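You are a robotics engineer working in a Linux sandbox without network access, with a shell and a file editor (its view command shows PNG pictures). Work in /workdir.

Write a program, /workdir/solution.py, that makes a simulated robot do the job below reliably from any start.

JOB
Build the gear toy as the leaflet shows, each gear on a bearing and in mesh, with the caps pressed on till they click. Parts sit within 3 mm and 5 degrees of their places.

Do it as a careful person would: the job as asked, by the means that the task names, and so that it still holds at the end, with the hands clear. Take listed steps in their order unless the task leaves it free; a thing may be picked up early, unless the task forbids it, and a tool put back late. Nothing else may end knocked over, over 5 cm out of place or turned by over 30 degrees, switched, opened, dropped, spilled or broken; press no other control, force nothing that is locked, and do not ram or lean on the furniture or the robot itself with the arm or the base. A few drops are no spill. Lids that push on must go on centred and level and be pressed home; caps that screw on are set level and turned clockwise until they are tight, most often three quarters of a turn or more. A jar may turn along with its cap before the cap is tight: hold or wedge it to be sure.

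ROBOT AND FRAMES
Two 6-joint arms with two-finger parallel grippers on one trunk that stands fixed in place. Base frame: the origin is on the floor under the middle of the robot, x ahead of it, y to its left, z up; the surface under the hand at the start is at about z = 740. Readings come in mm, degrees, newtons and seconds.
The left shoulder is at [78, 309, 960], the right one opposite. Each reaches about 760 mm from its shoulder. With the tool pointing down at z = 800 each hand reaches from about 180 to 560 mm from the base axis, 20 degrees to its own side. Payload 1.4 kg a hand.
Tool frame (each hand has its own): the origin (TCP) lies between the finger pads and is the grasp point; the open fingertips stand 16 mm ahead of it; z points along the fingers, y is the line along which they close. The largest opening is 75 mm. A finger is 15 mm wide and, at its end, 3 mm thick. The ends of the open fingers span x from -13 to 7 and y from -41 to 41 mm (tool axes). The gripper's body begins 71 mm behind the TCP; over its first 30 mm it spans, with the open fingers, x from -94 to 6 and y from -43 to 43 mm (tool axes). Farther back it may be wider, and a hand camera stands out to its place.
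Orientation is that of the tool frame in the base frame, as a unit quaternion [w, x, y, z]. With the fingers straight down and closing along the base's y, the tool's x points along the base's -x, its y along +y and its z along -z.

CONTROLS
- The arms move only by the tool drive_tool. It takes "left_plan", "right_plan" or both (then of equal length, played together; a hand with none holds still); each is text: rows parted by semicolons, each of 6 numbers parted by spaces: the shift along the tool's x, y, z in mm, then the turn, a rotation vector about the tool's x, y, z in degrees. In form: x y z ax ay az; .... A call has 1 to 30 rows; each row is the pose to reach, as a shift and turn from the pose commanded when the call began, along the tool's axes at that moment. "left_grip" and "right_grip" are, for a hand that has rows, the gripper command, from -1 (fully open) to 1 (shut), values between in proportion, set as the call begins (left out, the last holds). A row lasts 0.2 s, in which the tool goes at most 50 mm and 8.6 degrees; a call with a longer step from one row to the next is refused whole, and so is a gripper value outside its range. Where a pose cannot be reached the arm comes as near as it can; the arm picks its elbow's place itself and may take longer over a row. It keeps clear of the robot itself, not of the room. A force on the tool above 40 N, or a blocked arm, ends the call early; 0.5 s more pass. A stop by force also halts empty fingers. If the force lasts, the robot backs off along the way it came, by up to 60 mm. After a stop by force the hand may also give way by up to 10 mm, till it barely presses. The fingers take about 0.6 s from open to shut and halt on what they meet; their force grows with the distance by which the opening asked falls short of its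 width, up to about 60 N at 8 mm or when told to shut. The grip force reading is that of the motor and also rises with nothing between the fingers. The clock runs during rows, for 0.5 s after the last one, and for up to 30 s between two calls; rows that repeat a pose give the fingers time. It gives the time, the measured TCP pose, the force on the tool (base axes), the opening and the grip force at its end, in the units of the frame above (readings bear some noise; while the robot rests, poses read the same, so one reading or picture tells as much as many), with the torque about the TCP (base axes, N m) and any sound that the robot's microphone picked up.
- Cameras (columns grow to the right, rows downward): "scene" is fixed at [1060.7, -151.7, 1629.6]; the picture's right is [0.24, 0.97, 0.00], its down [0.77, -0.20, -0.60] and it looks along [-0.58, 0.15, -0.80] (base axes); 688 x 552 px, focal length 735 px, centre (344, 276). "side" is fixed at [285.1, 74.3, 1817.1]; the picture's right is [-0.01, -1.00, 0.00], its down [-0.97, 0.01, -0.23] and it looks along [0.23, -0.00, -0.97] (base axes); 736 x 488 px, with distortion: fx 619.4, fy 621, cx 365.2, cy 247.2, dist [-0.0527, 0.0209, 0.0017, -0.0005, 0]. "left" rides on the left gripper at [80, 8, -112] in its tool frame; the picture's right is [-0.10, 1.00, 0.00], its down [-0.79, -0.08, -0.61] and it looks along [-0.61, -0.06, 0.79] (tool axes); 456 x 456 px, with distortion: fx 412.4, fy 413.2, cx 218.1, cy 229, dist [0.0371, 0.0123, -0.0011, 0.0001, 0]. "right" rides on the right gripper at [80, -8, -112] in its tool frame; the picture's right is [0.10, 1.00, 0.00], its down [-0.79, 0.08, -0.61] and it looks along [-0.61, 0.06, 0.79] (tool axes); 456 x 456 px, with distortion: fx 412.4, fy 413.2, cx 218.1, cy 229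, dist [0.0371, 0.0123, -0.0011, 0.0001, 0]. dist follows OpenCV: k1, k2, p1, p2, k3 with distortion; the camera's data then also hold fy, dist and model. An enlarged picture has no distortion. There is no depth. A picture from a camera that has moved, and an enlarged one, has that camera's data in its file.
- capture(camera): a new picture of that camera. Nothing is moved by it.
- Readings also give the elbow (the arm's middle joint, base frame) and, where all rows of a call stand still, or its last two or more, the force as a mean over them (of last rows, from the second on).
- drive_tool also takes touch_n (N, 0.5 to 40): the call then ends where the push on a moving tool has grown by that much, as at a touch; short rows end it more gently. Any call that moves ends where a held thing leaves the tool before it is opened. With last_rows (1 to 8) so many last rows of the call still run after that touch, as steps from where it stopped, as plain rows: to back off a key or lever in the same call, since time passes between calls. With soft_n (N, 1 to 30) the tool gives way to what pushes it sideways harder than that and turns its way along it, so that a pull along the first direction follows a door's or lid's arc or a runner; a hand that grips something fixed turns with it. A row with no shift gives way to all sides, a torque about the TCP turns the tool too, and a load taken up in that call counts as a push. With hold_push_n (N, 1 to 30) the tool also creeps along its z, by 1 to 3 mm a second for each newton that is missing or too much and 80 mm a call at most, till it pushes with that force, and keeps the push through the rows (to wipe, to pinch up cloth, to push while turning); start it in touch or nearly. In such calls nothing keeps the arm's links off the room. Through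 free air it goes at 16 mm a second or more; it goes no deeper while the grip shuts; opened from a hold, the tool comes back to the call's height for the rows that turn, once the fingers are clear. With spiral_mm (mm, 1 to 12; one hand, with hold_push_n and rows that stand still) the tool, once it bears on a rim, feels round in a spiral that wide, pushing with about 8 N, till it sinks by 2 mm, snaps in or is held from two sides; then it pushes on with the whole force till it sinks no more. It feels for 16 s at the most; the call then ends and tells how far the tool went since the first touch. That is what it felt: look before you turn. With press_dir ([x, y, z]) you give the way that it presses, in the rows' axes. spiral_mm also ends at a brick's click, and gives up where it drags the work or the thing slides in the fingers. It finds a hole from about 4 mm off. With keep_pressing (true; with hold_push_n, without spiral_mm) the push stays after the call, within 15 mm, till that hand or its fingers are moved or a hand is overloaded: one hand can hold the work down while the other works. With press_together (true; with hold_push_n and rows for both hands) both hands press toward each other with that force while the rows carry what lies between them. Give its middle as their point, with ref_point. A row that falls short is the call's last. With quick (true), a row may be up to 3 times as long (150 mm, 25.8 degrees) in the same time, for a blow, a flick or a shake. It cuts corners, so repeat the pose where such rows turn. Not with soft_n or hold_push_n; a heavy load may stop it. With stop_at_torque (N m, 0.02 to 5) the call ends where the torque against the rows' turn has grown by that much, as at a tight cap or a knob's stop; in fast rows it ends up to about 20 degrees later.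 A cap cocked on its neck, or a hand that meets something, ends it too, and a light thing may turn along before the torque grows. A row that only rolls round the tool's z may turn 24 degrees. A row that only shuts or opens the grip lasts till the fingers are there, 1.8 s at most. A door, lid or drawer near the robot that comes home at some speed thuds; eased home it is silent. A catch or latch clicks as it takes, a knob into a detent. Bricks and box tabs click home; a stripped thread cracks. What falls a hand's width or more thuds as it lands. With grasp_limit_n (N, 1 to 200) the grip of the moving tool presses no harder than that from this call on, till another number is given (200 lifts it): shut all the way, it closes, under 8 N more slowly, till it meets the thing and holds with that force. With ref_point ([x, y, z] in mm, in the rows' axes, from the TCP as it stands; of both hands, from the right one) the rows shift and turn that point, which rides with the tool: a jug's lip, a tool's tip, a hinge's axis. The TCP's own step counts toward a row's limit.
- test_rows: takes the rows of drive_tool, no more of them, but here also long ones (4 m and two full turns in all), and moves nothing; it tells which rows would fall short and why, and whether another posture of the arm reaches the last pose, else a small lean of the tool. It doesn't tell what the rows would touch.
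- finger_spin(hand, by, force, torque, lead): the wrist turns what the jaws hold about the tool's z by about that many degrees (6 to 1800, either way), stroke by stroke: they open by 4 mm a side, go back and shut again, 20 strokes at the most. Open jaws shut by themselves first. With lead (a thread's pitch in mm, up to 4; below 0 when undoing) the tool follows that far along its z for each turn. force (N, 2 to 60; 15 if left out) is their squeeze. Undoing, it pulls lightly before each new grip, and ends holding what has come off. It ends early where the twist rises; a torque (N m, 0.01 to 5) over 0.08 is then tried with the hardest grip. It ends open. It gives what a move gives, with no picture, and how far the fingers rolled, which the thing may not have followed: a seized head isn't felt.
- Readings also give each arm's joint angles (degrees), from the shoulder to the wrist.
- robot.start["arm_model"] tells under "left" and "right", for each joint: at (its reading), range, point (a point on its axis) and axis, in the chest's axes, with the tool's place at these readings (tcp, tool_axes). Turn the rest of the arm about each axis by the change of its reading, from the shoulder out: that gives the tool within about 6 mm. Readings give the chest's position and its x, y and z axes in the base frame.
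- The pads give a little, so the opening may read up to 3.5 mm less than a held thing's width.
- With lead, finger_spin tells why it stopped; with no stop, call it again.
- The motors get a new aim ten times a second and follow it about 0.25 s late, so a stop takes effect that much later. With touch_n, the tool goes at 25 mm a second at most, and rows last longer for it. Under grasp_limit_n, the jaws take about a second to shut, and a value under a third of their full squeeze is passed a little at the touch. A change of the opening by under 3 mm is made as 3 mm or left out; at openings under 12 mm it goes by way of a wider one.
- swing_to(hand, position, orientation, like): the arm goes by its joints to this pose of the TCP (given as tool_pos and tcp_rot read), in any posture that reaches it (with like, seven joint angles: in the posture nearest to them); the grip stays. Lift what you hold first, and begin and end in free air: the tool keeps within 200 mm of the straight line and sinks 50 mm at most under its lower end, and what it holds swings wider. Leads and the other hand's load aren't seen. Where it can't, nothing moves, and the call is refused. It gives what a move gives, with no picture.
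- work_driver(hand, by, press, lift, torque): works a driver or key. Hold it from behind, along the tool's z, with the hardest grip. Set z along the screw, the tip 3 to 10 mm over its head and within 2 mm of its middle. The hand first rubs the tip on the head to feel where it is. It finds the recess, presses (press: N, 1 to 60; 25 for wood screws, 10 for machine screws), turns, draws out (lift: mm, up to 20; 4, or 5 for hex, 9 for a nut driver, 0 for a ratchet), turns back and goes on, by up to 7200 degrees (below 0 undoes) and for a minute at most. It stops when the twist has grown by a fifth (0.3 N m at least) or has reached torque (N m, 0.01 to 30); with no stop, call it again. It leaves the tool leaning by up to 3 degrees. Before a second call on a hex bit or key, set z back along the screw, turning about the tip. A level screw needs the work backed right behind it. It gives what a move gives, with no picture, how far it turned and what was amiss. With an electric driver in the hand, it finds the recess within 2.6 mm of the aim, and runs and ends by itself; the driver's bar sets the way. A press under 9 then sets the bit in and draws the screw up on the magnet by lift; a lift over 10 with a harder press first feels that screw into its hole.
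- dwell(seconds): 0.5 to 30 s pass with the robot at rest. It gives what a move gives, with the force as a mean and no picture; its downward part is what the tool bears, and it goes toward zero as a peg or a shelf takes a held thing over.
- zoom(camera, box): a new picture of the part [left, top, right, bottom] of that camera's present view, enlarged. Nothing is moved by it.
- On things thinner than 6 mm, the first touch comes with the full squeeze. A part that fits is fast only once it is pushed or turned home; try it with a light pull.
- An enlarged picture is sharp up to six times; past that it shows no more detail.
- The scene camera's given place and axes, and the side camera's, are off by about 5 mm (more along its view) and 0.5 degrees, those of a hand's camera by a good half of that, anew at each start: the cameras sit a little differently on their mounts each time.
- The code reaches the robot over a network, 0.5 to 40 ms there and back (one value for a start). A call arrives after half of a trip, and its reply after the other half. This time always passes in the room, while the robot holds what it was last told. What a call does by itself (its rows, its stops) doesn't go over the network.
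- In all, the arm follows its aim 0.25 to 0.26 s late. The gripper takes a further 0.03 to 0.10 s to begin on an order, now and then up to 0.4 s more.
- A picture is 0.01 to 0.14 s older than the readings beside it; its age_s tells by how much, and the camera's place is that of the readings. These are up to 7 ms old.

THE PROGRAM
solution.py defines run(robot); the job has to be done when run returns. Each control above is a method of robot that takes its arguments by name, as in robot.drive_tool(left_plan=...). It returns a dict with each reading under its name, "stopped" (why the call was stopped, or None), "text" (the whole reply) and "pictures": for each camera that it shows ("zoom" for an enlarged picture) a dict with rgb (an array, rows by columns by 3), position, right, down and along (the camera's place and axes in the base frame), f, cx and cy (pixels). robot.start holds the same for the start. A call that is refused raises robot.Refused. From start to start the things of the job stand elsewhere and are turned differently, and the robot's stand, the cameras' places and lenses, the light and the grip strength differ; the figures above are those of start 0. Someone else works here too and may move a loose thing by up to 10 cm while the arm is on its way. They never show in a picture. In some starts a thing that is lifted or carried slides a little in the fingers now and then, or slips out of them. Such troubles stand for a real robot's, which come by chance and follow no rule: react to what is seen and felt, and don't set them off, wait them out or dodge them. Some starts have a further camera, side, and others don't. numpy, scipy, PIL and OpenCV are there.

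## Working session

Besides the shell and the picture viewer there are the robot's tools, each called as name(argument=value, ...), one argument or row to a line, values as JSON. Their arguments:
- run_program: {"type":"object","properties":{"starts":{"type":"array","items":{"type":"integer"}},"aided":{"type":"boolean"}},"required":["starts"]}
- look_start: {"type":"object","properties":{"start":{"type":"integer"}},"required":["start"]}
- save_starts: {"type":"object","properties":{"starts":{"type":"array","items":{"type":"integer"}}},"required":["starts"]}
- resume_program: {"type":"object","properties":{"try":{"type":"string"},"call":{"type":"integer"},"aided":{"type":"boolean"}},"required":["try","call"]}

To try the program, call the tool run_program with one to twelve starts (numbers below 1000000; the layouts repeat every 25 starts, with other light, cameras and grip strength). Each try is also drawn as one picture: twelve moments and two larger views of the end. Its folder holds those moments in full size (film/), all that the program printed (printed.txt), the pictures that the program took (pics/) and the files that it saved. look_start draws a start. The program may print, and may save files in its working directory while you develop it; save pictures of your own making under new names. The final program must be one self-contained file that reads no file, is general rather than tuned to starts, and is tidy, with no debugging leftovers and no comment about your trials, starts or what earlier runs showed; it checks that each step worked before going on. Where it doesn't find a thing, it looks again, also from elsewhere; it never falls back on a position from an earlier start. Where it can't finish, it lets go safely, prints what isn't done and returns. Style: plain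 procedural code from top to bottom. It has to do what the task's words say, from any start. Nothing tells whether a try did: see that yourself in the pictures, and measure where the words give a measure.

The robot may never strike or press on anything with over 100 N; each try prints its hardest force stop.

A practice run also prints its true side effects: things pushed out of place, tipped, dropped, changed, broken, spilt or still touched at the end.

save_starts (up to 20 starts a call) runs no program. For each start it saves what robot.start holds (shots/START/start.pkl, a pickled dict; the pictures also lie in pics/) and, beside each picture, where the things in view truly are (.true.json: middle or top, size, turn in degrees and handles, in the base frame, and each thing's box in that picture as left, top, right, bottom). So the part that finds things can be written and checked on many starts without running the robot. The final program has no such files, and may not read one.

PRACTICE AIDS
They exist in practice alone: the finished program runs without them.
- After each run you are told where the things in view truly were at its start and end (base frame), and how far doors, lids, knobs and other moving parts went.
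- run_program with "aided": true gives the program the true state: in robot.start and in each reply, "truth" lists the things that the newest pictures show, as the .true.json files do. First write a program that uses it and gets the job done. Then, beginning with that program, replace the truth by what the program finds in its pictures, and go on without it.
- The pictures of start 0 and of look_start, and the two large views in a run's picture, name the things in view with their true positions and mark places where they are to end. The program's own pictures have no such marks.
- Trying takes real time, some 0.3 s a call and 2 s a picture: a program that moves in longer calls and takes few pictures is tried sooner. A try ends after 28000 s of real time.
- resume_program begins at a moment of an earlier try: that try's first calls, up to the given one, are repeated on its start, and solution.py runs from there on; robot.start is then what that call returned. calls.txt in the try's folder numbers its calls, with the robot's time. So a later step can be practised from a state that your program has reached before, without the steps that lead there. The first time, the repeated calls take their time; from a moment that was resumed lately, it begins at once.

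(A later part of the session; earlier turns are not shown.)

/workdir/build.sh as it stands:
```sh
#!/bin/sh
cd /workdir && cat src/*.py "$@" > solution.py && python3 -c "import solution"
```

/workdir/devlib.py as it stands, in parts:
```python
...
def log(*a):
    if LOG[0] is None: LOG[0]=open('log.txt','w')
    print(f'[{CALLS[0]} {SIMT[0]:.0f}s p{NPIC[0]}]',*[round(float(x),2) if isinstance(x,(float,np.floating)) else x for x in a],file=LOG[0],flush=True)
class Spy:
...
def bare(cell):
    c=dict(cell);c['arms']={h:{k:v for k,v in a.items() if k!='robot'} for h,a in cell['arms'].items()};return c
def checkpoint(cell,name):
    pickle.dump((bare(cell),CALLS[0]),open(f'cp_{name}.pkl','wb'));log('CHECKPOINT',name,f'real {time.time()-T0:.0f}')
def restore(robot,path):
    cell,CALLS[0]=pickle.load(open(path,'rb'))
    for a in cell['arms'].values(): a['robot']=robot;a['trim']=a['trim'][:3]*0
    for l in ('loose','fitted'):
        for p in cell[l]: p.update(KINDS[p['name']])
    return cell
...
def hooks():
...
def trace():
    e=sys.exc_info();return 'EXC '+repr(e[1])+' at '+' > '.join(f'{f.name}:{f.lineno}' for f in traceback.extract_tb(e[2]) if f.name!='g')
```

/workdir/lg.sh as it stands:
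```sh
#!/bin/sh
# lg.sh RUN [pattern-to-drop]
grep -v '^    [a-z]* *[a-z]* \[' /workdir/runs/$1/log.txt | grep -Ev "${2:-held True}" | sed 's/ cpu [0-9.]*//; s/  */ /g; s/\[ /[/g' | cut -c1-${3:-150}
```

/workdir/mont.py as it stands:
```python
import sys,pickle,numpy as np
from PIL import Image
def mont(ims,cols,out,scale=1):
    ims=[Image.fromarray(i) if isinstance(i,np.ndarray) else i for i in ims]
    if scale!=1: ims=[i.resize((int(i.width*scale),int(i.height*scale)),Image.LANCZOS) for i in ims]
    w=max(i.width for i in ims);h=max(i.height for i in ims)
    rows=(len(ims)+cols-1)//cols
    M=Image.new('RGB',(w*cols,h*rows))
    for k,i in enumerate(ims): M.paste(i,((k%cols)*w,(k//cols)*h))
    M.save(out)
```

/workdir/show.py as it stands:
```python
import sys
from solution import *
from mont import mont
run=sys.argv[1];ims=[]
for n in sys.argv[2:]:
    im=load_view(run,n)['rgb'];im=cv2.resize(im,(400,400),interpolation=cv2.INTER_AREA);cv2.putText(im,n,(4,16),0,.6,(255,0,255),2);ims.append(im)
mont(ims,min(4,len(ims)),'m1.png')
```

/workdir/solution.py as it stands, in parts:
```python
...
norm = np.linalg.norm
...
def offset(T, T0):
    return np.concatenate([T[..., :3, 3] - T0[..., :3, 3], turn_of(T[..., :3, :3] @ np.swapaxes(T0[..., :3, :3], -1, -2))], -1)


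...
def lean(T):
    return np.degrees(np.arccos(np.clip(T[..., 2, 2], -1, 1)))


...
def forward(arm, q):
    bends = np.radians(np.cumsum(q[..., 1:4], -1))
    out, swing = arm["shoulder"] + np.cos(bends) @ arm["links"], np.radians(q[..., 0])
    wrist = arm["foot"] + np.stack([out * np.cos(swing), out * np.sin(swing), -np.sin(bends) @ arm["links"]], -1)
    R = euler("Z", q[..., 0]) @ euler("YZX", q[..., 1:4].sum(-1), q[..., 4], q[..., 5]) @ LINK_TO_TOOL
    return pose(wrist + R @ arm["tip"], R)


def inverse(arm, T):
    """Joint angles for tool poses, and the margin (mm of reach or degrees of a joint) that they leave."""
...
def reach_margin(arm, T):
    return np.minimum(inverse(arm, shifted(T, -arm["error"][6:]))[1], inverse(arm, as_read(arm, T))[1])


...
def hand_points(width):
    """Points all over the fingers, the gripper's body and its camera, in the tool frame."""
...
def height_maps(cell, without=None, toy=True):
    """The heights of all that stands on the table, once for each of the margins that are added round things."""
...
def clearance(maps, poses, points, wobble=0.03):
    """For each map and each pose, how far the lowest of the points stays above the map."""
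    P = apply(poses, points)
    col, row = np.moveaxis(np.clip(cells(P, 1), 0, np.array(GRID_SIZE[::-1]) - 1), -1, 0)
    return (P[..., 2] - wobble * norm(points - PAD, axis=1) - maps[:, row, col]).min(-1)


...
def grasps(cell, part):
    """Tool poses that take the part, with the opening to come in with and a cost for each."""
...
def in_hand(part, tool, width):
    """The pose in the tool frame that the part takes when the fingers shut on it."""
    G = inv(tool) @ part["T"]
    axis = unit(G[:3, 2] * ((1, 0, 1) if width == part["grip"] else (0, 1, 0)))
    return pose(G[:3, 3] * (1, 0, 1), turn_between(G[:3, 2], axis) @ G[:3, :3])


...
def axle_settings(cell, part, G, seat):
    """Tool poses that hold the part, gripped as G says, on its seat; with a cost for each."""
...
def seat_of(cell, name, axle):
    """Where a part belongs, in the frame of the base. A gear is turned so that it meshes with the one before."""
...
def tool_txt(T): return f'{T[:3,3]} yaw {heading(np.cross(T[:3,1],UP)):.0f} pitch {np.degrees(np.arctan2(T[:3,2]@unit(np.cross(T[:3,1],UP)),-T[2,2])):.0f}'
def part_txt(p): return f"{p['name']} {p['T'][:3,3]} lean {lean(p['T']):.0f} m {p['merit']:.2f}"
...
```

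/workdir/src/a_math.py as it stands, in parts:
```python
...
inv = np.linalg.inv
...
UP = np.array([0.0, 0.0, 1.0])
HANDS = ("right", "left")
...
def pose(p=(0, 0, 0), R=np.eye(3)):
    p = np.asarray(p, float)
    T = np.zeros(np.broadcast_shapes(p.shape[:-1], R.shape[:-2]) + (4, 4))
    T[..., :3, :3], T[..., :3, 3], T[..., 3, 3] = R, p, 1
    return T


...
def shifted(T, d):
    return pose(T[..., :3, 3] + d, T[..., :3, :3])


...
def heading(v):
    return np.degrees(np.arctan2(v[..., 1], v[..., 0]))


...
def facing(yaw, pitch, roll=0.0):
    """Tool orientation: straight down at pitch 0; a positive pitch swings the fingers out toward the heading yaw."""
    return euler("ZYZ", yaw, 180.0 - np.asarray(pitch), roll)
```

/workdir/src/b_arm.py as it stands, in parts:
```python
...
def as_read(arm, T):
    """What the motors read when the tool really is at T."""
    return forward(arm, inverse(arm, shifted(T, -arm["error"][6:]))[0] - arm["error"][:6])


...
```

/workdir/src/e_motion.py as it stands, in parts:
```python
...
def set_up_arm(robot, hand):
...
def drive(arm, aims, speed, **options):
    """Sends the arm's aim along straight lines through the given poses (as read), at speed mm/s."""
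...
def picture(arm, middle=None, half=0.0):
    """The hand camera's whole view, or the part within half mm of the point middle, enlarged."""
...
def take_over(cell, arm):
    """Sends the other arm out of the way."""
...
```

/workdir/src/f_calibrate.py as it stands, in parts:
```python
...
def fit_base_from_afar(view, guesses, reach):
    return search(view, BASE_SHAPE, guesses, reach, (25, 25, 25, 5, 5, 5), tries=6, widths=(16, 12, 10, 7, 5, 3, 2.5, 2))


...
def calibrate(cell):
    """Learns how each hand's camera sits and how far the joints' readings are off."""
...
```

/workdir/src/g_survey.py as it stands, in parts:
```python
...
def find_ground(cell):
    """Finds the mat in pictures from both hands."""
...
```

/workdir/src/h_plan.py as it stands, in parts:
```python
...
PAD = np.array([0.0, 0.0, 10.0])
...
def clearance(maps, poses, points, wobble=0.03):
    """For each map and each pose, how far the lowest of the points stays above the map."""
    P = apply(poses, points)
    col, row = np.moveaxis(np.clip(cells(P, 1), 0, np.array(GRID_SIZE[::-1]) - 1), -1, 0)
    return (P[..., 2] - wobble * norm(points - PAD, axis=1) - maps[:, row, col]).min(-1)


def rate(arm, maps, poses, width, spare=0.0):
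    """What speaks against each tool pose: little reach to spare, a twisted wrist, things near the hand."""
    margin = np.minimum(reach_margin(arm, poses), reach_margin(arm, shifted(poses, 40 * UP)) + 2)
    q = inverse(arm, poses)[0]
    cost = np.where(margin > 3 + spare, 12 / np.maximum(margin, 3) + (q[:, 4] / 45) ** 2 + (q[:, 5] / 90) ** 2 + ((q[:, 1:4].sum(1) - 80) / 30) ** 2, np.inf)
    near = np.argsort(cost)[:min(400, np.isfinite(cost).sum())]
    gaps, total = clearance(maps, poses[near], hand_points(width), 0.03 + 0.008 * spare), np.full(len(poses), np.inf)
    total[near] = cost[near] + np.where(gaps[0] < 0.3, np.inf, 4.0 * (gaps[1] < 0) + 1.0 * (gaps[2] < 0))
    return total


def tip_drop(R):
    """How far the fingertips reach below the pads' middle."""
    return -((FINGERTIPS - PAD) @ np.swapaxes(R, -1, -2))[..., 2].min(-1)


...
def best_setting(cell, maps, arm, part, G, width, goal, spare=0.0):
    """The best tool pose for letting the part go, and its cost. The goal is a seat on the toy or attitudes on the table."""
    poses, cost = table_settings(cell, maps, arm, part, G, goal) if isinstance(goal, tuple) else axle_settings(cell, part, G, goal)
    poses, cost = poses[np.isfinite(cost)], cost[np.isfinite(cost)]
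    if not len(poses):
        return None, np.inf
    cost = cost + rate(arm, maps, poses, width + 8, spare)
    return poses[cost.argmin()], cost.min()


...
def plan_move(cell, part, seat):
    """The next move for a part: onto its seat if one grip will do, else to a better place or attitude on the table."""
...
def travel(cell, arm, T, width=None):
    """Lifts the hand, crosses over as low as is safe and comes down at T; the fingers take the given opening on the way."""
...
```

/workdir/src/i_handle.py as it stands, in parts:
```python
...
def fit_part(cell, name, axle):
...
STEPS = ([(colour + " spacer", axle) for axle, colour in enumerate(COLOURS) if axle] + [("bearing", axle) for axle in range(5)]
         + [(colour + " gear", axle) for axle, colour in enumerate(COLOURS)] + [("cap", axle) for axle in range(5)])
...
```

resume_program(
  try="012_start0",
  call=120,
)

```text
start 0: the program ran to its end; ended at 220 s after 110 calls; force stops 0; side effects: gears spacer3 is still touched; picture: runs/017_start0/film.png
truly, at the start (base frame, mm): gear toy base middle [560.0, -14.0, 798.0], turned 91.0 degrees; skate bearing middle [550.0, -160.0, 760.0], turned -90.0 degrees; double gear middle [569.0, 154.0, 762.0], turned 170.0 degrees; axle spacer middle [638.0, 36.0, 754.0], turned -97.0 degrees; skate bearing middle [538.0, -205.0, 760.0], turned -90.0 degrees; double gear middle [417.0, 180.0, 762.0], turned -9.0 degrees; axle spacer middle [679.0, -16.0, 760.0], turned -139.0 degrees; skate bearing middle [550.0, -250.0, 760.0], turned -90.0 degrees; double gear middle [540.0, 240.0, 762.0], turned -16.0 degrees; axle spacer middle [499.0, -339.0, 765.0], turned -53.0 degrees; skate bearing middle [538.0, -295.0, 760.0], turned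 -90.0 degrees; double gear middle [673.0, 305.0, 762.0], turned -134.0 degrees; axle spacer middle [682.0, -301.0, 771.0], turned 97.0 degrees; skate bearing middle [550.0, -340.0, 760.0], turned -90.0 degrees; crank gear middle [414.0, 289.0, 768.0], turned -106.0 degrees; axle cap middle [418.0, -144.0, 756.0], turned 6.0 degrees
truly, at the end (base frame, mm): gear toy base middle [451.0, -12.0, 798.0], turned 71.0 degrees; skate bearing middle [550.0, -160.0, 760.0], turned -90.0 degrees; double gear middle [569.0, 154.0, 762.0], turned 170.0 degrees; axle spacer middle [430.0, -42.0, 772.0], turned -101.0 degrees; skate bearing middle [538.0, -205.0, 760.0], turned -90.0 degrees; double gear middle [417.0, 180.0, 762.0], turned -9.0 degrees; axle spacer middle [460.0, -15.0, 778.0], turned -86.0 degrees; skate bearing middle [550.0, -250.0, 760.0], turned -90.0 degrees; double gear middle [540.0, 240.0, 762.0], turned -16.0 degrees; axle spacer middle [451.0, 25.0, 862.0], turned -4.0 degrees; skate bearing middle [538.0, -295.0, 760.0], turned -90.0 degrees; double gear middle [673.0, 305.0, 762.0], turned -134.0 degrees; axle spacer middle [682.0, -301.0, 771.0], turned 97.0 degrees; skate bearing middle [550.0, -340.0, 760.0], turned -90.0 degrees; crank gear middle [414.0, 289.0, 768.0], turned -106.0 degrees; axle cap middle [418.0, -144.0, 756.0], turned 6.0 degrees
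```

```bash
cd /workdir && ./lg.sh 017_start0
```

```text
[120 0s p0] PLAN orange spacer [634.7 42.2 752.9] lean 0 m 0.92 left [629.4 44.3 766.4] yaw -23 pitch 35 goal seat
[123 120s p1] look 0.93 [636.2 44. 753.4] from plan [1.5 1.8 0.5]
[130 126s p3] picked True orange spacer [636.2 44. 753. ] lean 1 m 0.92 w 15.0 G [3.4 0.1 15. ]
[135 130s p5] sight [4. 0.7 66.5] tilt [-0.2 -0.2] lag [-1. -2.3 -0.9]
[138 131s p7] sight [1.6 0.1 57.6] tilt [-0.2 -0.4] lag [-0. -0.5 -2.5]
[141 132s p9] sight [0.2 0.4 52. ] tilt [-0.3 -0.3] lag [0.6 0. -3.6]
[144 133s p11] sight [0.4 0.7 40.4] tilt [-0.3 0. ] lag [-0.3 -0.3 -1.9]
[147 135s p13] sight [0. 0.6 1.8] tilt [0.2 -0.1] lag [-0.5 -0.9 -3. ]
[151 137s p15] SEAT (array([0.3, 1.6, 1.5]), 0.8635078590325255)
[151 137s p15] CHECKPOINT 0 real 29
[151 137s p15] PLAN yellow spacer [675.1 -9.4 758.3] lean 0 m 0.93 right [668.1 -12.3 768. ] yaw 23 pitch 50 goal (0, 180)
[155 148s p16] look 0.91 [677.1 -11.4 755.3] from plan [2. -1.9 -3. ]
[161 154s p18] picked True yellow spacer [677.1 -11.4 758.4] lean 1 m 0.93 w 15.0 G [1.9 -0.3 10.9]
[171 166s p19] identify [322.2 2.9 753.3] ['yellow spacer'] -> yellow spacer [320.7 5.3 749.6] lean 2 m 0.45
[171 166s p19] PLAN yellow spacer [320.7 5.3 749.6] lean 2 m 0.45 left [318.9 7.2 760.8] yaw -45 pitch 15 goal seat
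[178 178s p20] look 0.9 [323.3 6.1 751.7] from plan [2.6 0.8 2.2]
[184 183s p22] picked True yellow spacer [323.3 6.1 749.4] lean 1 m 0.45 w 15.3 G [-2.6 0.1 11.1]
[188 186s p24] sight [-1.3 -1.3 83. ] tilt [0.2 -0.1] lag [-1. 0.6 -1.3]
[191 187s p26] sight [-0.4 0.4 69. ] tilt [0.1 -0.2] lag [0.7 -0.1 0.2]
[194 188s p28] sight [-0.7 -0.7 63.4] tilt [0.3 0.1] lag [0.3 0.7 -1.6]
[197 190s p30] sight [0.3 -0.5 49.8] tilt [-0.2 0.3] lag [0.6 0.8 -1. ]
[200 192s p32] sight [0.7 -0.4 1.3] tilt [-0.5 0.1] lag [-0.1 0.4 -2.8]
[204 194s p34] SEAT (array([1. , 1.8, 2.7]), 0.8815322211670416)
[204 194s p34] CHECKPOINT 1 real 83
[204 194s p34] PLAN green spacer [496.7 -335.3 763.9] lean 0 m 0.93 right [495. -335. 780.4] yaw -7 pitch 10 goal seat
[208 203s p35] look 0.82 [496. -335.8 761.8] from plan [-0.7 -0.5 -2.1]
[215 209s p37] picked True green spacer [496. -335.8 763.9] lean 0 m 0.93 w 15.0 G [1.6 -0.1 17.9]
[219 214s p39] sight [-4.5 3.3 90.4] tilt [0.3 0.7] lag [0.2 -0.6 1. ]
[223 216s p41] sight [0.5 -0.3 79.4] tilt [0.1 0.1] lag [-0.2 1.3 0.2]
[226 217s p43] sight [-1.3 1. 71.2] tilt [-0.5 0. ] lag [0.3 1.5 0.4]
[228 218s p43] TEXT ["right hand out of reach, approached as far as the arm can: row 1 (row 1: the arm can't take that pose from this posture; short b
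[229 219s p43] TEXT ["right hand out of reach, approached as far as the arm can: row 1 (row 1: the arm can't take that pose from this posture; short b
[230 220s p43] TEXT ["right hand out of reach, approached as far as the arm can: row 1 (row 1: the arm can't take that pose from this posture; short b
[230 220s p43] EXC Trouble('the right arm did not get where it was sent (6 mm short)') at run:1518 > fit_part:1374 > thread:1320 > move:580
```

```bash
cd /workdir && grep -m1 -o "short by.*" runs/017_start0/log.txt | cut -c1-200; python3 - <<'EOF'
s=open('/workdir/src/h_plan.py').read()
s=s.replace('def rate(arm, maps, poses, width, spare=0.0):','def rate(arm, maps, poses, width, rise=50.0, spare=0.0):').replace('shifted(poses, 40 * UP)) + 2)','shifted(poses, rise * UP)))').replace('12 / np.maximum(margin, 3)','25 / np.maximum(margin, 3)')
s=s.replace('''    cost = cost + rate(arm, maps, poses, width + 8, spare)
''','''    rise = 30.0 if isinstance(goal, tuple) else 65.0 + part["height"] * (part["sort"] == "spacer")
    cost = cost + rate(arm, maps, poses, width + 8, rise, spare)
''')
open('/workdir/src/h_plan.py','w').write(s)
EOF
cat > exp3.py <<'EOF'
def run(robot):
    robot=Spy(robot);hooks()
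    try:
        cell=restore(robot,'/workdir/runs/017_start0/cp_1.pkl')
        for k,(name,axle) in list(enumerate(STEPS))[len(cell['fitted']):14]:
            fit_part(cell,name,axle);checkpoint(cell,str(k))
    except Exception: log(trace())
EOF
./build.sh devlib.py exp3.py
```

```text
short by 5.0 mm and 0.0 degrees)"]
```

resume_program(
  try="017_start0",
  call=204,
)

```text
start 0: the program ran to its end; ended at 280 s after 94 calls; force stops 0; side effects: none; picture: runs/018_start0/film.png
truly, at the start (base frame, mm): gear toy base middle [560.0, -14.0, 798.0], turned 91.0 degrees; skate bearing middle [550.0, -160.0, 760.0], turned -90.0 degrees; double gear middle [569.0, 154.0, 762.0], turned 170.0 degrees; axle spacer middle [638.0, 36.0, 754.0], turned -97.0 degrees; skate bearing middle [538.0, -205.0, 760.0], turned -90.0 degrees; double gear middle [417.0, 180.0, 762.0], turned -9.0 degrees; axle spacer middle [679.0, -16.0, 760.0], turned -139.0 degrees; skate bearing middle [550.0, -250.0, 760.0], turned -90.0 degrees; double gear middle [540.0, 240.0, 762.0], turned -16.0 degrees; axle spacer middle [499.0, -339.0, 765.0], turned -53.0 degrees; skate bearing middle [538.0, -295.0, 760.0], turned -90.0 degrees; double gear middle [673.0, 305.0, 762.0], turned -134.0 degrees; axle spacer middle [682.0, -301.0, 771.0], turned 97.0 degrees; skate bearing middle [550.0, -340.0, 760.0], turned -90.0 degrees; crank gear middle [414.0, 289.0, 768.0], turned -106.0 degrees; axle cap middle [418.0, -144.0, 756.0], turned 6.0 degrees
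truly, at the end (base frame, mm): gear toy base middle [451.0, -12.0, 798.0], turned 71.0 degrees; skate bearing middle [550.0, -160.0, 760.0], turned -90.0 degrees; double gear middle [569.0, 154.0, 762.0], turned 170.0 degrees; axle spacer middle [430.0, -42.0, 772.0], turned -101.0 degrees; skate bearing middle [538.0, -205.0, 760.0], turned -90.0 degrees; double gear middle [417.0, 180.0, 762.0], turned -9.0 degrees; axle spacer middle [460.0, -15.0, 778.0], turned -86.0 degrees; skate bearing middle [550.0, -250.0, 760.0], turned -90.0 degrees; double gear middle [540.0, 240.0, 762.0], turned -16.0 degrees; axle spacer middle [453.0, 25.0, 783.0], turned 26.0 degrees; skate bearing middle [538.0, -295.0, 760.0], turned -90.0 degrees; double gear middle [673.0, 305.0, 762.0], turned -134.0 degrees; axle spacer middle [483.0, 52.0, 789.0], turned -160.0 degrees; skate bearing middle [550.0, -340.0, 760.0], turned -90.0 degrees; crank gear middle [414.0, 289.0, 768.0], turned -106.0 degrees; axle cap middle [418.0, -144.0, 756.0], turned 6.0 degrees
```

```bash
cd /workdir && ./lg.sh 018_start0
```

```text
[204 0s p0] PLAN green spacer [496.7 -335.3 763.9] lean 0 m 0.93 right [492.6 -334.7 780.9] yaw -7 pitch 25 goal seat
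[208 202s p1] look 0.93 [495.4 -335.8 762.6] from plan [-1.3 -0.5 -1.3]
[214 208s p3] picked True green spacer [495.4 -335.8 763.9] lean 0 m 0.93 w 15.3 G [-0.1 -0.3 15.2]
[218 213s p5] sight [1.7 -0.3 89.5] tilt [0.9 0.7] lag [-1.9 -0.3 1.1]
[221 214s p7] sight [-0.3 0.6 77.9] tilt [0.5 0.4] lag [0.2 1. 1.8]
[224 215s p9] sight [-1.1 -0.6 72. ] tilt [-0.3 -0. ] lag [-0.6 1. -1.6]
[227 216s p11] sight [-0.7 -1.5 78.9] tilt [0.4 -0.1] lag [-0.4 -0. 0.8]
[230 217s p13] sight [-1.8 -0.7 71.3] tilt [-0.1 0.1] lag [0. 2. 1.1]
[233 218s p15] sight [-0.3 -1. 80.1] tilt [-0.1 -0.6] lag [-0.9 0.5 0.3]
[236 219s p17] sight [-0.2 0.6 73.9] tilt [-0.2 -0.1] lag [0.9 -0.7 -1.7]
[239 221s p19] sight [0.5 -0.6 63.2] tilt [-0.4 -0. ] lag [-0.2 -0.6 -3.9]
[242 224s p21] sight [-0.2 -1. 0.9] tilt [-1.1 0.3] lag [-0.8 0.2 -2.1]
[246 226s p23] SEAT (array([-0.7, -0.5, 0.8]), 0.8741804811336599)
[246 226s p23] CHECKPOINT 2 real 101
[246 226s p23] PLAN blue spacer [678.2 -295.4 769.4] lean 0 m 0.95 right [671.8 -295.4 791.1] yaw 0 pitch 40 goal (0, 180)
[250 232s p24] look 0.94 [681. -296. 765.3] from plan [2.8 -0.6 -4.1]
[257 239s p26] picked True blue spacer [681. -296. 769.4] lean 1 m 0.95 w 15.0 G [8.7 -0.3 18.6]
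[267 252s p27] identify [320.3 2.2 763.2] ['blue spacer'] -> blue spacer [320.9 5.1 760.5] lean 1 m 0.85
[267 252s p27] PLAN blue spacer [320.9 5.1 760.5] lean 1 m 0.85 left [318.7 7.3 782.9] yaw -45 pitch 20 goal seat
[270 260s p28] look 0.84 [323.3 4.1 761.7] from plan [2.4 -1. 1.2]
[278 267s p30] picked True blue spacer [323.3 4.1 760.4] lean 0 m 0.85 w 15.3 G [2.1 0.1 22. ]
[282 270s p32] sight [0.9 2.6 104.8] tilt [-0.1 -1.2] lag [-1.1 -1.4 -1.4]
[285 271s p34] sight [0.9 0.5 89.3] tilt [-0. -0.3] lag [0.1 -1. 0.7]
[288 272s p36] sight [0.5 -0.3 84.5] tilt [0. 0.] lag [-0. -0.8 -0.5]
[291 274s p38] sight [0.7 0. 71.4] tilt [-0. 0.3] lag [-0.3 -0.2 -0.8]
[294 277s p40] sight [-0.2 -0.7 0.7] tilt [0.5 0.5] lag [0.7 0.4 -2.8]
[298 280s p42] SEAT (array([-0.2, 1.1, 1.5]), 0.8422672814627457)
[298 280s p42] CHECKPOINT 3 real 153
[298 280s p42] EXC Trouble('the bearing is out of reach') at run:1518 > fit_part:1372 > plan_move:1156
```

```bash
cd /workdir && cat > t22.py <<'EOF'
from solution import *
cell=restore(None,'runs/018_start0/cp_3.pkl')
part=min([p for p in cell['loose'] if p['name']=='bearing'],key=lambda p:norm(p['T'][:3,3]-cell['base'][:3,3]));print(part_txt(part))
maps=height_maps(cell,part);arm=cell['arms']['right'];seat=seat_of(cell,'bearing',0)
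for poses,w,c in grasps(cell,part):
    r=rate(arm,maps,poses,w+12);k=r.argmin();print(np.isfinite(r).sum(),tool_txt(poses[k]))
    G=in_hand(part,poses[k],w);P,c=axle_settings(cell,part,G,seat);print(G[:3,3],c.min(),reach_margin(arm,P).max(),clearance(maps,P,hand_points(30))[0].max(),cell['base'][:3,3],lean(cell['base']))
EOF
python3 t22.py
```

```text
bearing [ 548.5 -154.3  759. ] lean 1 m 0.83
275 [ 545.3 -155.6  769.9] yaw 23 pitch 20
[ 0.5  0.  11.4] 1.958300665154157 65.46129552577324 0.6627878400975078 [447.4  -6.7 749. ] 0.13688112456907625
```

```bash
cd /workdir && sed -i 's/wobble \* norm(points - PAD, axis=1)/wobble * np.maximum(norm(points - PAD, axis=1) - 25, 0)/' src/h_plan.py && sed -i 's#017_start0/cp_1#018_start0/cp_3#' exp3.py && ./build.sh devlib.py exp3.py && python3 -c "
from solution import *
cell=restore(None,'runs/018_start0/cp_3.pkl')
for p in cell['loose']:
    if p['name'] in('bearing','red gear'): r=plan_move(cell,p,seat_of(cell,p['name'],0));print(part_txt(p),tool_txt(r[1]))
"
```

```text
bearing [ 550.3 -334.8  759. ] lean 1 m 0.78 [ 547.7 -335.1  769.7] yaw 7 pitch 15
bearing [ 548.5 -154.3  759. ] lean 1 m 0.83 [ 546.1 -155.3  769.7] yaw 23 pitch 15
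bearing [ 537.2 -199.3  759. ] lean 1 m 0.83 [ 534.7 -200.   769.7] yaw 15 pitch 15
bearing [ 539.2 -289.6  759. ] lean 1 m 0.86 [ 536.7 -290.2  769.8] yaw 15 pitch 15
bearing [ 550.4 -244.3  759. ] lean 1 m 0.83 [ 548.  -245.3  769.7] yaw 23 pitch 15
red gear [561.5 156.3 760.9] lean 1 m 0.59 [558.2 156.7 776.3] yaw -7 pitch 20
```

resume_program(
  try="018_start0",
  call=298,
)

```text
start 0: the program ran to its end; ended at 338 s after 92 calls; force stops 0; side effects: gears bearing1 is still touched; picture: runs/019_start0/film.png
truly, at the start (base frame, mm): gear toy base middle [560.0, -14.0, 798.0], turned 91.0 degrees; skate bearing middle [550.0, -160.0, 760.0], turned -90.0 degrees; double gear middle [569.0, 154.0, 762.0], turned 170.0 degrees; axle spacer middle [638.0, 36.0, 754.0], turned -97.0 degrees; skate bearing middle [538.0, -205.0, 760.0], turned -90.0 degrees; double gear middle [417.0, 180.0, 762.0], turned -9.0 degrees; axle spacer middle [679.0, -16.0, 760.0], turned -139.0 degrees; skate bearing middle [550.0, -250.0, 760.0], turned -90.0 degrees; double gear middle [540.0, 240.0, 762.0], turned -16.0 degrees; axle spacer middle [499.0, -339.0, 765.0], turned -53.0 degrees; skate bearing middle [538.0, -295.0, 760.0], turned -90.0 degrees; double gear middle [673.0, 305.0, 762.0], turned -134.0 degrees; axle spacer middle [682.0, -301.0, 771.0], turned 97.0 degrees; skate bearing middle [550.0, -340.0, 760.0], turned -90.0 degrees; crank gear middle [414.0, 289.0, 768.0], turned -106.0 degrees; axle cap middle [418.0, -144.0, 756.0], turned 6.0 degrees
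truly, at the end (base frame, mm): gear toy base middle [446.0, -18.0, 798.0], turned 71.0 degrees; skate bearing middle [432.0, -88.0, 791.0], turned -72.0 degrees; double gear middle [569.0, 154.0, 762.0], turned 170.0 degrees; axle spacer middle [424.0, -48.0, 772.0], turned -100.0 degrees; skate bearing middle [423.0, -47.0, 823.0], turned -70.0 degrees; double gear middle [417.0, 180.0, 762.0], turned -9.0 degrees; axle spacer middle [455.0, -21.0, 778.0], turned -86.0 degrees; skate bearing middle [550.0, -250.0, 760.0], turned -90.0 degrees; double gear middle [540.0, 240.0, 762.0], turned -16.0 degrees; axle spacer middle [448.0, 19.0, 783.0], turned 25.0 degrees; skate bearing middle [538.0, -295.0, 760.0], turned -90.0 degrees; double gear middle [673.0, 305.0, 762.0], turned -134.0 degrees; axle spacer middle [478.0, 46.0, 789.0], turned -158.0 degrees; skate bearing middle [550.0, -340.0, 760.0], turned -90.0 degrees; crank gear middle [414.0, 289.0, 768.0], turned -106.0 degrees; axle cap middle [418.0, -144.0, 756.0], turned 6.0 degrees
```

```bash
cd /workdir && ./lg.sh 019_start0 xxx | head -70
```

```text
[298 0s p0] PLAN bearing [548.5 -154.3 759. ] lean 1 m 0.83 right [546.1 -155.3 769.7] yaw 23 pitch 15 goal seat
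[303 288s p1] look 0.85 [548.3 -155.2 754.3] from plan [-0.2 -1. -4.7]
[310 294s p3] held True [-1.4 -0. 10.3] [-15. 0. -55.3]
[310 294s p3] picked True bearing [548.3 -155.2 758.9] lean 0 m 0.83 w 20.7 G [-1.4 -0. 10.3]
[315 298s p5] held True [-1.1 -0. 10. ] [-15. 0.1 -55.3]
[315 298s p5] sight [0.9 2.4 62.5] tilt [-0.1 0.7] lag [1.4 -0.9 -2.7]
[319 300s p7] held True [-1.2 -0. 10. ] [-15.1 0.1 -55.3]
[319 300s p7] sight [2.2 -1.4 44.6] tilt [0.1 0.1] lag [1.5 0.2 -0. ]
[322 301s p9] held True [-1.1 -0. 10. ] [-15.1 0.1 -55.3]
[322 301s p9] sight [-0.9 0.9 39.5] tilt [-0.3 0.5] lag [1.5 0.4 0.4]
[325 302s p11] held True [-1.1 -0. 10. ] [-15.1 0.1 -55.3]
[325 302s p11] sight [0.5 -0.3 46.8] tilt [0.5 -0.4] lag [0.4 -0.3 0.7]
[328 302s p13] held True [-1.1 -0. 10. ] [-15.1 0.1 -55.3]
[328 302s p13] sight [-1. 0.3 40.7] tilt [-0.3 0.3] lag [1.2 0.3 -0.8]
[331 304s p15] held True [-1.2 -0. 10.1] [-15. 0. -55.3]
[331 304s p15] sight [0.8 -1.5 32.1] tilt [-0.4 0.2] lag [0.8 0.7 -3.1]
[334 306s p17] held False [-1.2 -0. 10.1] [-15. 0. -55.3]
[334 306s p17] held True [-1.2 -0. 6.6] [-18. 0.9 -54.4]
[334 306s p17] sight [1.5 -1.9 19. ] tilt [2.6 -1.3] lag [-1.6 -2.1 -9. ]
[338 308s p19] SEAT (array([0.2, 0.3, -3.7]), 0.09998768329072318)
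[338 308s p19] CHECKPOINT 4 real 105
[338 308s p19] PLAN bearing [537.2 -199.3 759. ] lean 1 m 0.83 right [534.7 -200. 769.7] yaw 15 pitch 15 goal seat
[342 312s p20] look 0.84 [535.4 -198.8 754.5] from plan [-1.8 0.5 -4.5]
[348 317s p22] held True [0.5 -0. 9. ] [-15.1 -0.1 -55.3]
[348 317s p22] picked True bearing [535.4 -198.8 758.9] lean 0 m 0.83 w 20.7 G [0.5 -0. 9. ]
[353 321s p24] held True [0.8 -0.1 8.7] [-15.3 -0. -55.2]
[353 321s p24] sight [-1.6 4.1 61.7] tilt [-0.1 0.2] lag [2.7 -0. -1.6]
[356 323s p26] held True [0.8 -0. 8.7] [-15.2 -0.1 -55.2]
[356 323s p26] sight [-1.4 0.1 48.7] tilt [0.1 0.3] lag [1.6 0.7 -3. ]
[359 324s p28] held True [0.8 -0.1 8.7] [-15.2 -0.1 -55.3]
[359 324s p28] sight [-0.8 0.4 39.3] tilt [0.5 -0.1] lag [1. 0.3 -1.5]
[362 325s p30] held True [0.8 -0.1 8.7] [-15. -0.1 -55.3]
[362 325s p30] sight [0.2 -0.9 32.7] tilt [-0.1 0.2] lag [0.2 0.6 -4.9]
[367 328s p32] held True [0.8 -0. 8.7] [-15.1 -0.1 -55.3]
[367 328s p32] sight [0.5 -0.1 43.9] tilt [0.4 -0. ] lag [0.5 1.2 0.4]
[371 329s p34] held True [0.8 -0. 8.7] [-15.1 -0.1 -55.3]
[371 329s p34] sight [-0.1 0.7 40.1] tilt [0.1 -0.1] lag [1.3 1.5 1.2]
[374 331s p36] held True [0.8 -0.1 8.7] [-15. -0.1 -55.3]
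[374 331s p36] sight [-0.2 -0.1 32.9] tilt [-0.2 0.4] lag [-0.1 0.7 -4.5]
[377 332s p38] held True [0.8 -0.1 8.7] [-15.1 -0.1 -55.3]
[377 332s p38] sight [1.4 -0.2 43. ] tilt [0.1 -0. ] lag [0.4 0.7 4.3]
[381 334s p40] held True [0.7 -0.1 8.7] [-15.1 -0.1 -55.3]
[381 334s p40] sight [-0.2 0. 41.3] tilt [0.1 -0.1] lag [3.2 1.7 0.9]
[384 335s p42] held True [0.8 -0.1 8.7] [-15. -0.1 -55.3]
[384 335s p42] sight [0.1 -0.9 32.7] tilt [-0.3 0. ] lag [0.2 0.7 -3.8]
[387 337s p44] held True [0.7 -0.1 8.7] [-15.1 -0. -55.3]
[387 337s p44] sight [1.7 0.4 46.1] tilt [0.1 -0.2] lag [0.2 0.6 1.9]
[390 338s p46] held True [0.8 -0. 8.7] [-15.1 -0.1 -55.3]
[390 338s p46] sight [0.6 1.1 41.1] tilt [0.3 -0.2] lag [1.6 0.3 -0.4]
[390 338s p46] EXC Trouble('the bearing does not go onto its axle') at run:1518 > fit_part:1375 > thread:1329
```

```bash
cd /workdir && python3 show.py 019_start0 15 17 19 30 && ls runs/019_start0/film runs/006_start0/pics | head -60 | tr '\n' ' '
```

```text
runs/006_start0/pics: 000_left.json 000_left.png 000_right.json 000_right.png 000_scene.json 000_scene.png 000_side.json 000_side.png 008_zoom.json 008_zoom.png 011_zoom.json 011_zoom.png 015_zoom.json 015_zoom.png 018_zoom.json 018_zoom.png 021_zoom.json 021_zoom.png 025_zoom.json 025_zoom.png 028_zoom.json 028_zoom.png 032_zoom.json 032_zoom.png 035_zoom.json 035_zoom.png 038_zoom.json 038_zoom.png 042_zoom.json 042_zoom.png 045_zoom.json 045_zoom.png 049_zoom.json 049_zoom.png 052_zoom.json 052_zoom.png 055_zoom.json 055_zoom.png 059_zoom.json 059_zoom.png 062_zoom.json 062_zoom.png 066_zoom.json 066_zoom.png 069_zoom.json 069_zoom.png 072_zoom.json 072_zoom.png 076_zoom.json 076_zoom.png 079_zoom.json 079_zoom.png 083_zoom.json 083_zoom.png 086_zoom.json 086_zoom.png 089_zoom.json 089_zoom.png 093_zoom.json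 
```

View /workdir/m1.png

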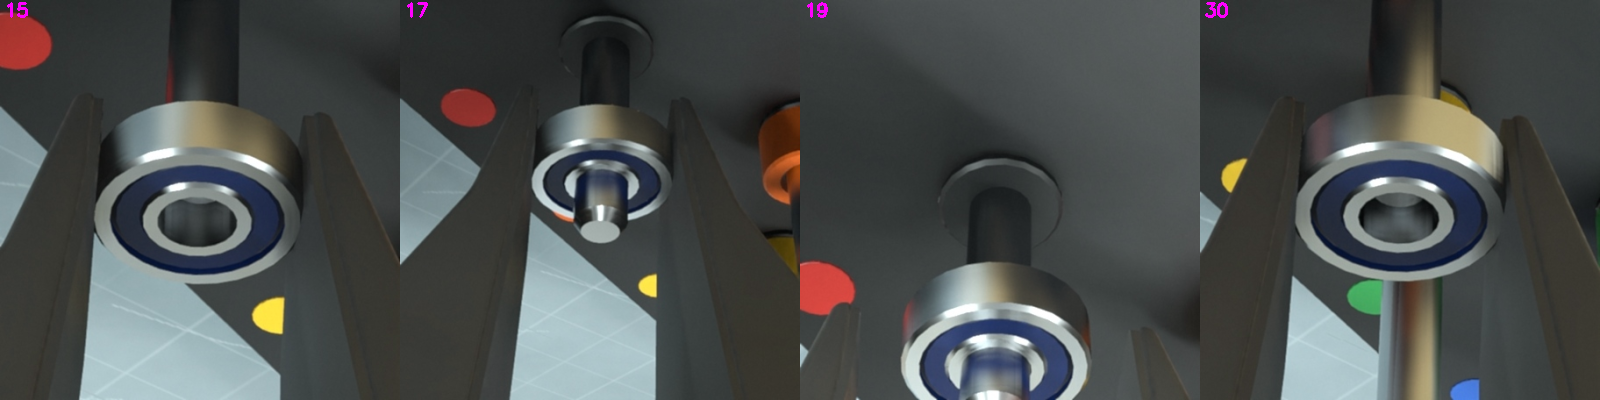

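```bash
cd /workdir
cat > exp5.py <<'EOF'
def run(robot):
    robot=Spy(robot);D=[]
    try:
        cell=dict(arms={hand: set_up_arm(robot, hand) for hand in HANDS}, table=740.0, loose=[], fitted=[])
        calibrate(cell);find_ground(cell);base=cell['base']
        for arm in cell['arms'].values():
            take_over(cell,arm)
            for dy,dyaw,pitch in ((0,-15,20),(20,-45,15)):
                P=base[:3,3]+(-105,arm['side']*dy,0);R=facing(heading(P-arm['foot'])-dyaw*arm['side'],pitch)
                T=pose(P+UP*tip_drop(R)-R@PAD,R)
                travel(cell,arm,shifted(T,25*UP),0.01);aim=as_read(arm,T)
                for d in ((0,0,12),(0,0,6),(0,0,-6),(0,0,-14),(0,0,-22),(0,0,-28),(7,0,-28),(-7,0,-28),(0,7,-28),(0,-7,-28),(0,0,-14),(0,0,8)):
                    r=drive(arm,[shifted(aim,d)],30);v=picture(arm)
                    B,s,info=fit_base_from_afar(v,[base],20)
                    D.append(dict(hand=arm['hand'],d=d,aim=arm['aim'],read=arm['read'],F=arm['force'],M=r[arm['hand']+'_torque'],seen=inv(v['tool'])@B,s=s,info=info,tool=v['tool'],stopped=r['stopped']))
    except Exception: log(trace())
    pickle.dump((bare(cell),D),open('stiff.pkl','wb'))
EOF
./build.sh devlib.py exp5.py
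```

```text
(no output)
```

run_program(
  starts=[0,6,10],
)

```text
start 0: the program ran to its end; ended at 142 s after 172 calls; force stops 0; side effects: none; picture: runs/020_start0/film.png
truly, at the start (base frame, mm): gear toy base middle [560.0, -14.0, 798.0], turned 91.0 degrees; skate bearing middle [550.0, -160.0, 760.0], turned -90.0 degrees; double gear middle [569.0, 154.0, 762.0], turned 170.0 degrees; axle spacer middle [638.0, 36.0, 754.0], turned -97.0 degrees; skate bearing middle [538.0, -205.0, 760.0], turned -90.0 degrees; double gear middle [417.0, 180.0, 762.0], turned -9.0 degrees; axle spacer middle [679.0, -16.0, 760.0], turned -139.0 degrees; skate bearing middle [550.0, -250.0, 760.0], turned -90.0 degrees; double gear middle [540.0, 240.0, 762.0], turned -16.0 degrees; axle spacer middle [499.0, -339.0, 765.0], turned -53.0 degrees; skate bearing middle [538.0, -295.0, 760.0], turned -90.0 degrees; double gear middle [673.0, 305.0, 762.0], turned -134.0 degrees; axle spacer middle [682.0, -301.0, 771.0], turned 97.0 degrees; skate bearing middle [550.0, -340.0, 760.0], turned -90.0 degrees; crank gear middle [414.0, 289.0, 768.0], turned -106.0 degrees; axle cap middle [418.0, -144.0, 756.0], turned 6.0 degrees
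truly, at the end (base frame, mm): gear toy base middle [560.0, -14.0, 798.0], turned 91.0 degrees; skate bearing middle [550.0, -160.0, 760.0], turned -90.0 degrees; double gear middle [569.0, 154.0, 762.0], turned 170.0 degrees; axle spacer middle [638.0, 36.0, 754.0], turned -98.0 degrees; skate bearing middle [538.0, -205.0, 760.0], turned -90.0 degrees; double gear middle [417.0, 180.0, 762.0], turned -9.0 degrees; axle spacer middle [679.0, -16.0, 760.0], turned -139.0 degrees; skate bearing middle [550.0, -250.0, 760.0], turned -90.0 degrees; double gear middle [540.0, 240.0, 762.0], turned -16.0 degrees; axle spacer middle [499.0, -339.0, 765.0], turned -53.0 degrees; skate bearing middle [538.0, -295.0, 760.0], turned -90.0 degrees; double gear middle [673.0, 305.0, 762.0], turned -134.0 degrees; axle spacer middle [682.0, -301.0, 771.0], turned 97.0 degrees; skate bearing middle [550.0, -340.0, 760.0], turned -90.0 degrees; crank gear middle [414.0, 289.0, 768.0], turned -106.0 degrees; axle cap middle [418.0, -144.0, 756.0], turned 6.0 degrees

start 6: the program ran to its end; ended at 146 s after 175 calls; force stops 9, the hardest at 48 N; side effects: gears board is still touched; picture: runs/020_start6/film.png
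truly, at the start (base frame, mm): gear toy base middle [540.0, 0.0, 798.0], turned -90.0 degrees; skate bearing middle [550.0, -160.0, 760.0], turned -90.0 degrees; double gear middle [657.0, 169.0, 762.0], turned 97.0 degrees; axle spacer middle [638.0, 23.0, 754.0], turned 152.0 degrees; skate bearing middle [538.0, -205.0, 760.0], turned -90.0 degrees; double gear middle [451.0, 192.0, 762.0], turned 122.0 degrees; axle spacer middle [669.0, -92.0, 760.0], turned 171.0 degrees; skate bearing middle [550.0, -250.0, 760.0], turned -90.0 degrees; double gear middle [631.0, 250.0, 762.0], turned -96.0 degrees; axle spacer middle [510.0, -346.0, 765.0], turned 163.0 degrees; skate bearing middle [538.0, -295.0, 760.0], turned -90.0 degrees; double gear middle [535.0, 352.0, 762.0], turned 88.0 degrees; axle spacer middle [590.0, -326.0, 771.0], turned 135.0 degrees; skate bearing middle [550.0, -340.0, 760.0], turned -90.0 degrees; crank gear middle [451.0, 367.0, 768.0], turned -111.0 degrees; axle cap middle [431.0, -172.0, 756.0], turned 32.0 degrees
truly, at the end (base frame, mm): gear toy base middle [540.0, 0.0, 798.0], turned -90.0 degrees; skate bearing middle [550.0, -160.0, 760.0], turned -90.0 degrees; double gear middle [657.0, 169.0, 762.0], turned 97.0 degrees; axle spacer middle [638.0, 23.0, 754.0], turned 152.0 degrees; skate bearing middle [538.0, -205.0, 760.0], turned -90.0 degrees; double gear middle [451.0, 192.0, 762.0], turned 122.0 degrees; axle spacer middle [669.0, -92.0, 760.0], turned 171.0 degrees; skate bearing middle [550.0, -250.0, 760.0], turned -90.0 degrees; double gear middle [631.0, 250.0, 762.0], turned -96.0 degrees; axle spacer middle [510.0, -346.0, 765.0], turned 163.0 degrees; skate bearing middle [538.0, -295.0, 760.0],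 turned -90.0 degrees; double gear middle [535.0, 352.0, 762.0], turned 88.0 degrees; axle spacer middle [590.0, -326.0, 771.0], turned 135.0 degrees; skate bearing middle [550.0, -340.0, 760.0], turned -90.0 degrees; crank gear middle [451.0, 367.0, 768.0], turned -111.0 degrees; axle cap middle [431.0, -172.0, 756.0], turned 32.0 degrees

start 10: the program ran to its end; ended at 145 s after 173 calls; force stops 0; side effects: none; picture: runs/020_start10/film.png
truly, at the start (base frame, mm): gear toy base middle [540.0, 0.0, 798.0], turned -90.0 degrees; skate bearing middle [550.0, -160.0, 760.0], turned -90.0 degrees; double gear middle [659.0, 209.0, 762.0], turned -75.0 degrees; axle spacer middle [620.0, -48.0, 754.0], turned 149.0 degrees; skate bearing middle [538.0, -205.0, 760.0], turned -90.0 degrees; double gear middle [459.0, 160.0, 762.0], turned 175.0 degrees; axle spacer middle [668.0, -64.0, 760.0], turned 151.0 degrees; skate bearing middle [550.0, -250.0, 760.0], turned -90.0 degrees; double gear middle [540.0, 240.0, 762.0], turned -16.0 degrees; axle spacer middle [652.0, -369.0, 765.0], turned -46.0 degrees; skate bearing middle [538.0, -295.0, 760.0], turned -90.0 degrees; double gear middle [623.0, 353.0, 762.0], turned 156.0 degrees; axle spacer middle [591.0, -244.0, 771.0], turned 52.0 degrees; skate bearing middle [550.0, -340.0, 760.0], turned -90.0 degrees; crank gear middle [395.0, 345.0, 768.0], turned 122.0 degrees; axle cap middle [424.0, -150.0, 756.0], turned 159.0 degrees
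truly, at the end (base frame, mm): gear toy base middle [540.0, 0.0, 798.0], turned -90.0 degrees; skate bearing middle [550.0, -160.0, 760.0], turned -90.0 degrees; double gear middle [659.0, 209.0, 762.0], turned -75.0 degrees; axle spacer middle [620.0, -48.0, 754.0], turned 149.0 degrees; skate bearing middle [538.0, -205.0, 760.0], turned -90.0 degrees; double gear middle [459.0, 160.0, 762.0], turned 175.0 degrees; axle spacer middle [668.0, -64.0, 760.0], turned 151.0 degrees; skate bearing middle [551.0, -250.0, 760.0], turned -90.0 degrees; double gear middle [540.0, 240.0, 762.0], turned -16.0 degrees; axle spacer middle [653.0, -369.0, 765.0], turned -46.0 degrees; skate bearing middle [539.0, -295.0, 760.0], turned -90.0 degrees; double gear middle [623.0, 353.0, 762.0], turned 156.0 degrees; axle spacer middle [592.0, -244.0, 771.0], turned 52.0 degrees; skate bearing middle [551.0, -340.0, 760.0], turned -90.0 degrees; crank gear middle [395.0, 345.0, 768.0], turned 122.0 degrees; axle cap middle [424.0, -150.0, 756.0], turned 159.0 degrees
```

```bash
cd /workdir && cat > t23.py <<'EOF'
from solution import *
np.set_printoptions(precision=2,suppress=True,linewidth=190)
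def jac(arm,q):
    return offset(forward(arm,q+0.01*np.eye(6)),forward(arm,q))/0.01   # rows: joints; mm/deg, deg/deg
for st in (0,6,10):
    cell,D=pickle.load(open(f'runs/020_start{st}/stiff.pkl','rb'));print('start',st,len(D))
    for hand in HANDS:
        arm=cell['arms'][hand];TAU=[];LAG=[];FL=[];TT=[]
        DD=[d for d in D if d['hand']==hand]
        for k,d in enumerate(DD):
            qa,qr=inverse(arm,d['aim'])[0],inverse(arm,d['read'])[0];J=jac(arm,qr)
            tau=J[:,:3]@d['F']*57.3/1000+J[:,3:]@np.array(d['M'])
            if k%12==0: B=d['tool']@d['seen'];B0=B
            true=B0@inv(d['seen']);flex=inverse(arm,as_read(arm,true))[0]-qr
            if st==0 and hand=='right' and k<12: print(d['d'],'F',d['F'],'lag',offset(d['aim'],d['read']),'flex',offset(true,d['tool']),round(d['s'],2))
            if not d['stopped']: TAU.append(tau);LAG.append(qr-qa);FL.append(flex*(d['s']>.45));TT.append(tau*(d['s']>.45))
        TAU,LAG,FL,TT=map(np.array,(TAU,LAG,FL,TT))
        c=(TAU*LAG).sum(0)/(TAU**2).sum(0);f=(TT*FL).sum(0)/(TT**2).sum(0)
        print(hand,'deg/Nm',c,'res',(LAG-c*TAU).std(0),'tau rms',np.sqrt((TAU**2).mean(0)));print('      flex',f,'res',(FL-f*TT).std(0))
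EOF
python3 t23.py; ./lg.sh 020_start6 | head -4
```

```text
start 0 48
(0, 0, 12) F [-0.5  0.5  2.4] lag [-0.75  0.33 -0.69 -0.27  0.09  0.02] flex [ 0. -0.  0.  0.  0.  0.] 0.79
(0, 0, 6) F [-0.5 -0.1  0.2] lag [-0.25 -0.07 -1.49 -0.27  0.09  0.02] flex [ 1.03 -0.38 -0.47  0.18 -0.13  0.19] 0.78
(0, 0, -6) F [-4.6 -3.   9. ] lag [-0.05  1.03 -3.89 -0.13 -0.13  0.17] flex [ 7.72 -0.23 -3.7   0.7  -1.22  1.03] 0.71
(0, 0, -14) F [-5.1 -3.7 19.2] lag [  0.75   1.03 -10.59   0.04  -0.33   0.08] flex [ 8.6  -0.32 -2.31  0.79 -1.35  1.  ] 0.7
(0, 0, -22) F [-5.7 -3.6 30.7] lag [  2.15   1.33 -15.49   0.22  -0.53  -0.02] flex [ 9.44 -0.19  0.62  1.03 -1.64  1.02] 0.68
(0, 0, -28) F [-6.5 -4.1 33.9] lag [  3.85   1.63 -17.89   0.66  -0.92  -0.05] flex [11.46  0.6   4.51  1.29 -2.    0.88] 0.72
(7, 0, -28) F [-9.  -5.4 33.1] lag [  8.45   3.43 -17.89   1.06  -1.89   0.1 ] flex [10.1   2.92  3.99  1.21 -2.1   0.86] 0.68
(-7, 0, -28) F [-5.2 -4.8 31.9] lag [ -1.75   1.43 -17.49   0.41   0.47  -0.21] flex [12.04 -0.17  5.61  1.41 -1.92  1.27] 0.74
(0, 7, -28) F [-7.6 -6.3 33.1] lag [  4.25   7.03 -18.09   1.58  -0.61  -0.25] flex [11.4  -0.84  4.74  1.06 -2.    0.76] 0.73
(0, -7, -28) F [-7.2 -2.7 32. ] lag [  2.45  -2.97 -17.69  -0.29  -0.51   0.13] flex [10.18  2.59  3.86  1.45 -1.98  1.47] 0.71
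(0, 0, -14) F [-5.9 -3.5 19. ] lag [  1.15   0.33 -10.49  -0.21  -0.61  -0.21] flex [ 8.77 -1.06 -2.03  0.88 -1.32  0.89] 0.69
(0, 0, 8) F [ 0.3 -0.7 -0.5] lag [ 0.55 -0.67  3.11 -0.25 -0.37 -0.23] flex [ 6.83 -0.8  -5.25  0.12 -0.77 -0.25] 0.71
right deg/Nm [0.16 0.16 0.09 2.7  1.14 3.44] res [0.11 0.21 0.41 1.09 0.26 0.28] tau rms [0.36 9.78 4.01 0.87 0.16 0.1 ]
      flex [-0.05  0.06 -0.1  -1.47 -0.41  6.76] res [0.26 0.5  0.45 0.9  0.28 0.75]
left deg/Nm [0.2  0.14 0.17 3.83 0.99 3.93] res [0.11 0.17 0.21 1.4  0.24 0.29] tau rms [ 0.39 10.21  4.38  0.65  0.14  0.08]
      flex [ 0.1   0.05  0.05 -0.8   0.43  1.64] res [0.65 0.46 2.22 3.87 0.47 2.09]
start 6 48
right deg/Nm [0.11 0.14 0.16 3.28 1.66 3.91] res [0.08 0.17 0.24 0.9  0.25 0.28] tau rms [ 0.47 10.23  4.13  0.93  0.17  0.1 ]
      flex [ 0.47 -0.04  0.69  2.96  0.49  3.06] res [0.77 2.01 4.88 5.52 2.14 0.54]
left deg/Nm [ 0.14  0.1   0.08  3.82 -0.92  3.25] res [0.07 0.57 0.23 1.23 0.11 0.23] tau rms [0.35 9.12 3.96 0.46 0.1  0.06]
      flex [-0.8   0.02  0.4   3.79  7.18  3.72] res [0.48 0.96 2.52 3.4  1.38 0.23]
start 10 48
right deg/Nm [0.2  0.15 0.14 3.48 2.55 3.85] res [0.08 0.18 0.27 1.04 0.23 0.18] tau rms [0.36 9.94 4.09 0.78 0.14 0.09]
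      flex [ 0.57  0.12 -0.48 -2.35 -1.75 -1.07] res [0.49 0.92 2.52 3.95 1.45 0.71]
left deg/Nm [0.18 0.14 0.2  2.9  1.92 4.36] res [0.06 0.15 0.19 0.91 0.22 0.25] tau rms [0.39 9.99 3.97 1.   0.14 0.08]
      flex [ 0.2  -0.03  0.68  2.65  2.28 -1.33] res [0.39 1.54 3.44 3.71 1.15 0.35]
[137 118s p50] STOPPED stopped in row 2 (left hand): the force on the tool passed its limit at 40 N (the readings are from after the stop); the comman
[139 120s p51] STOPPED stopped in row 5 (left hand): the force on the tool passed its limit at 48 N (the readings are from after the stop); the comman
[141 122s p52] STOPPED stopped in row 5 (left hand): the force on the tool passed its limit at 47 N (the readings are from after the stop); the comman
[143 124s p53] STOPPED stopped in row 5 (left hand): the force on the tool passed its limit at 44 N (the readings are from after the stop); the comman
```

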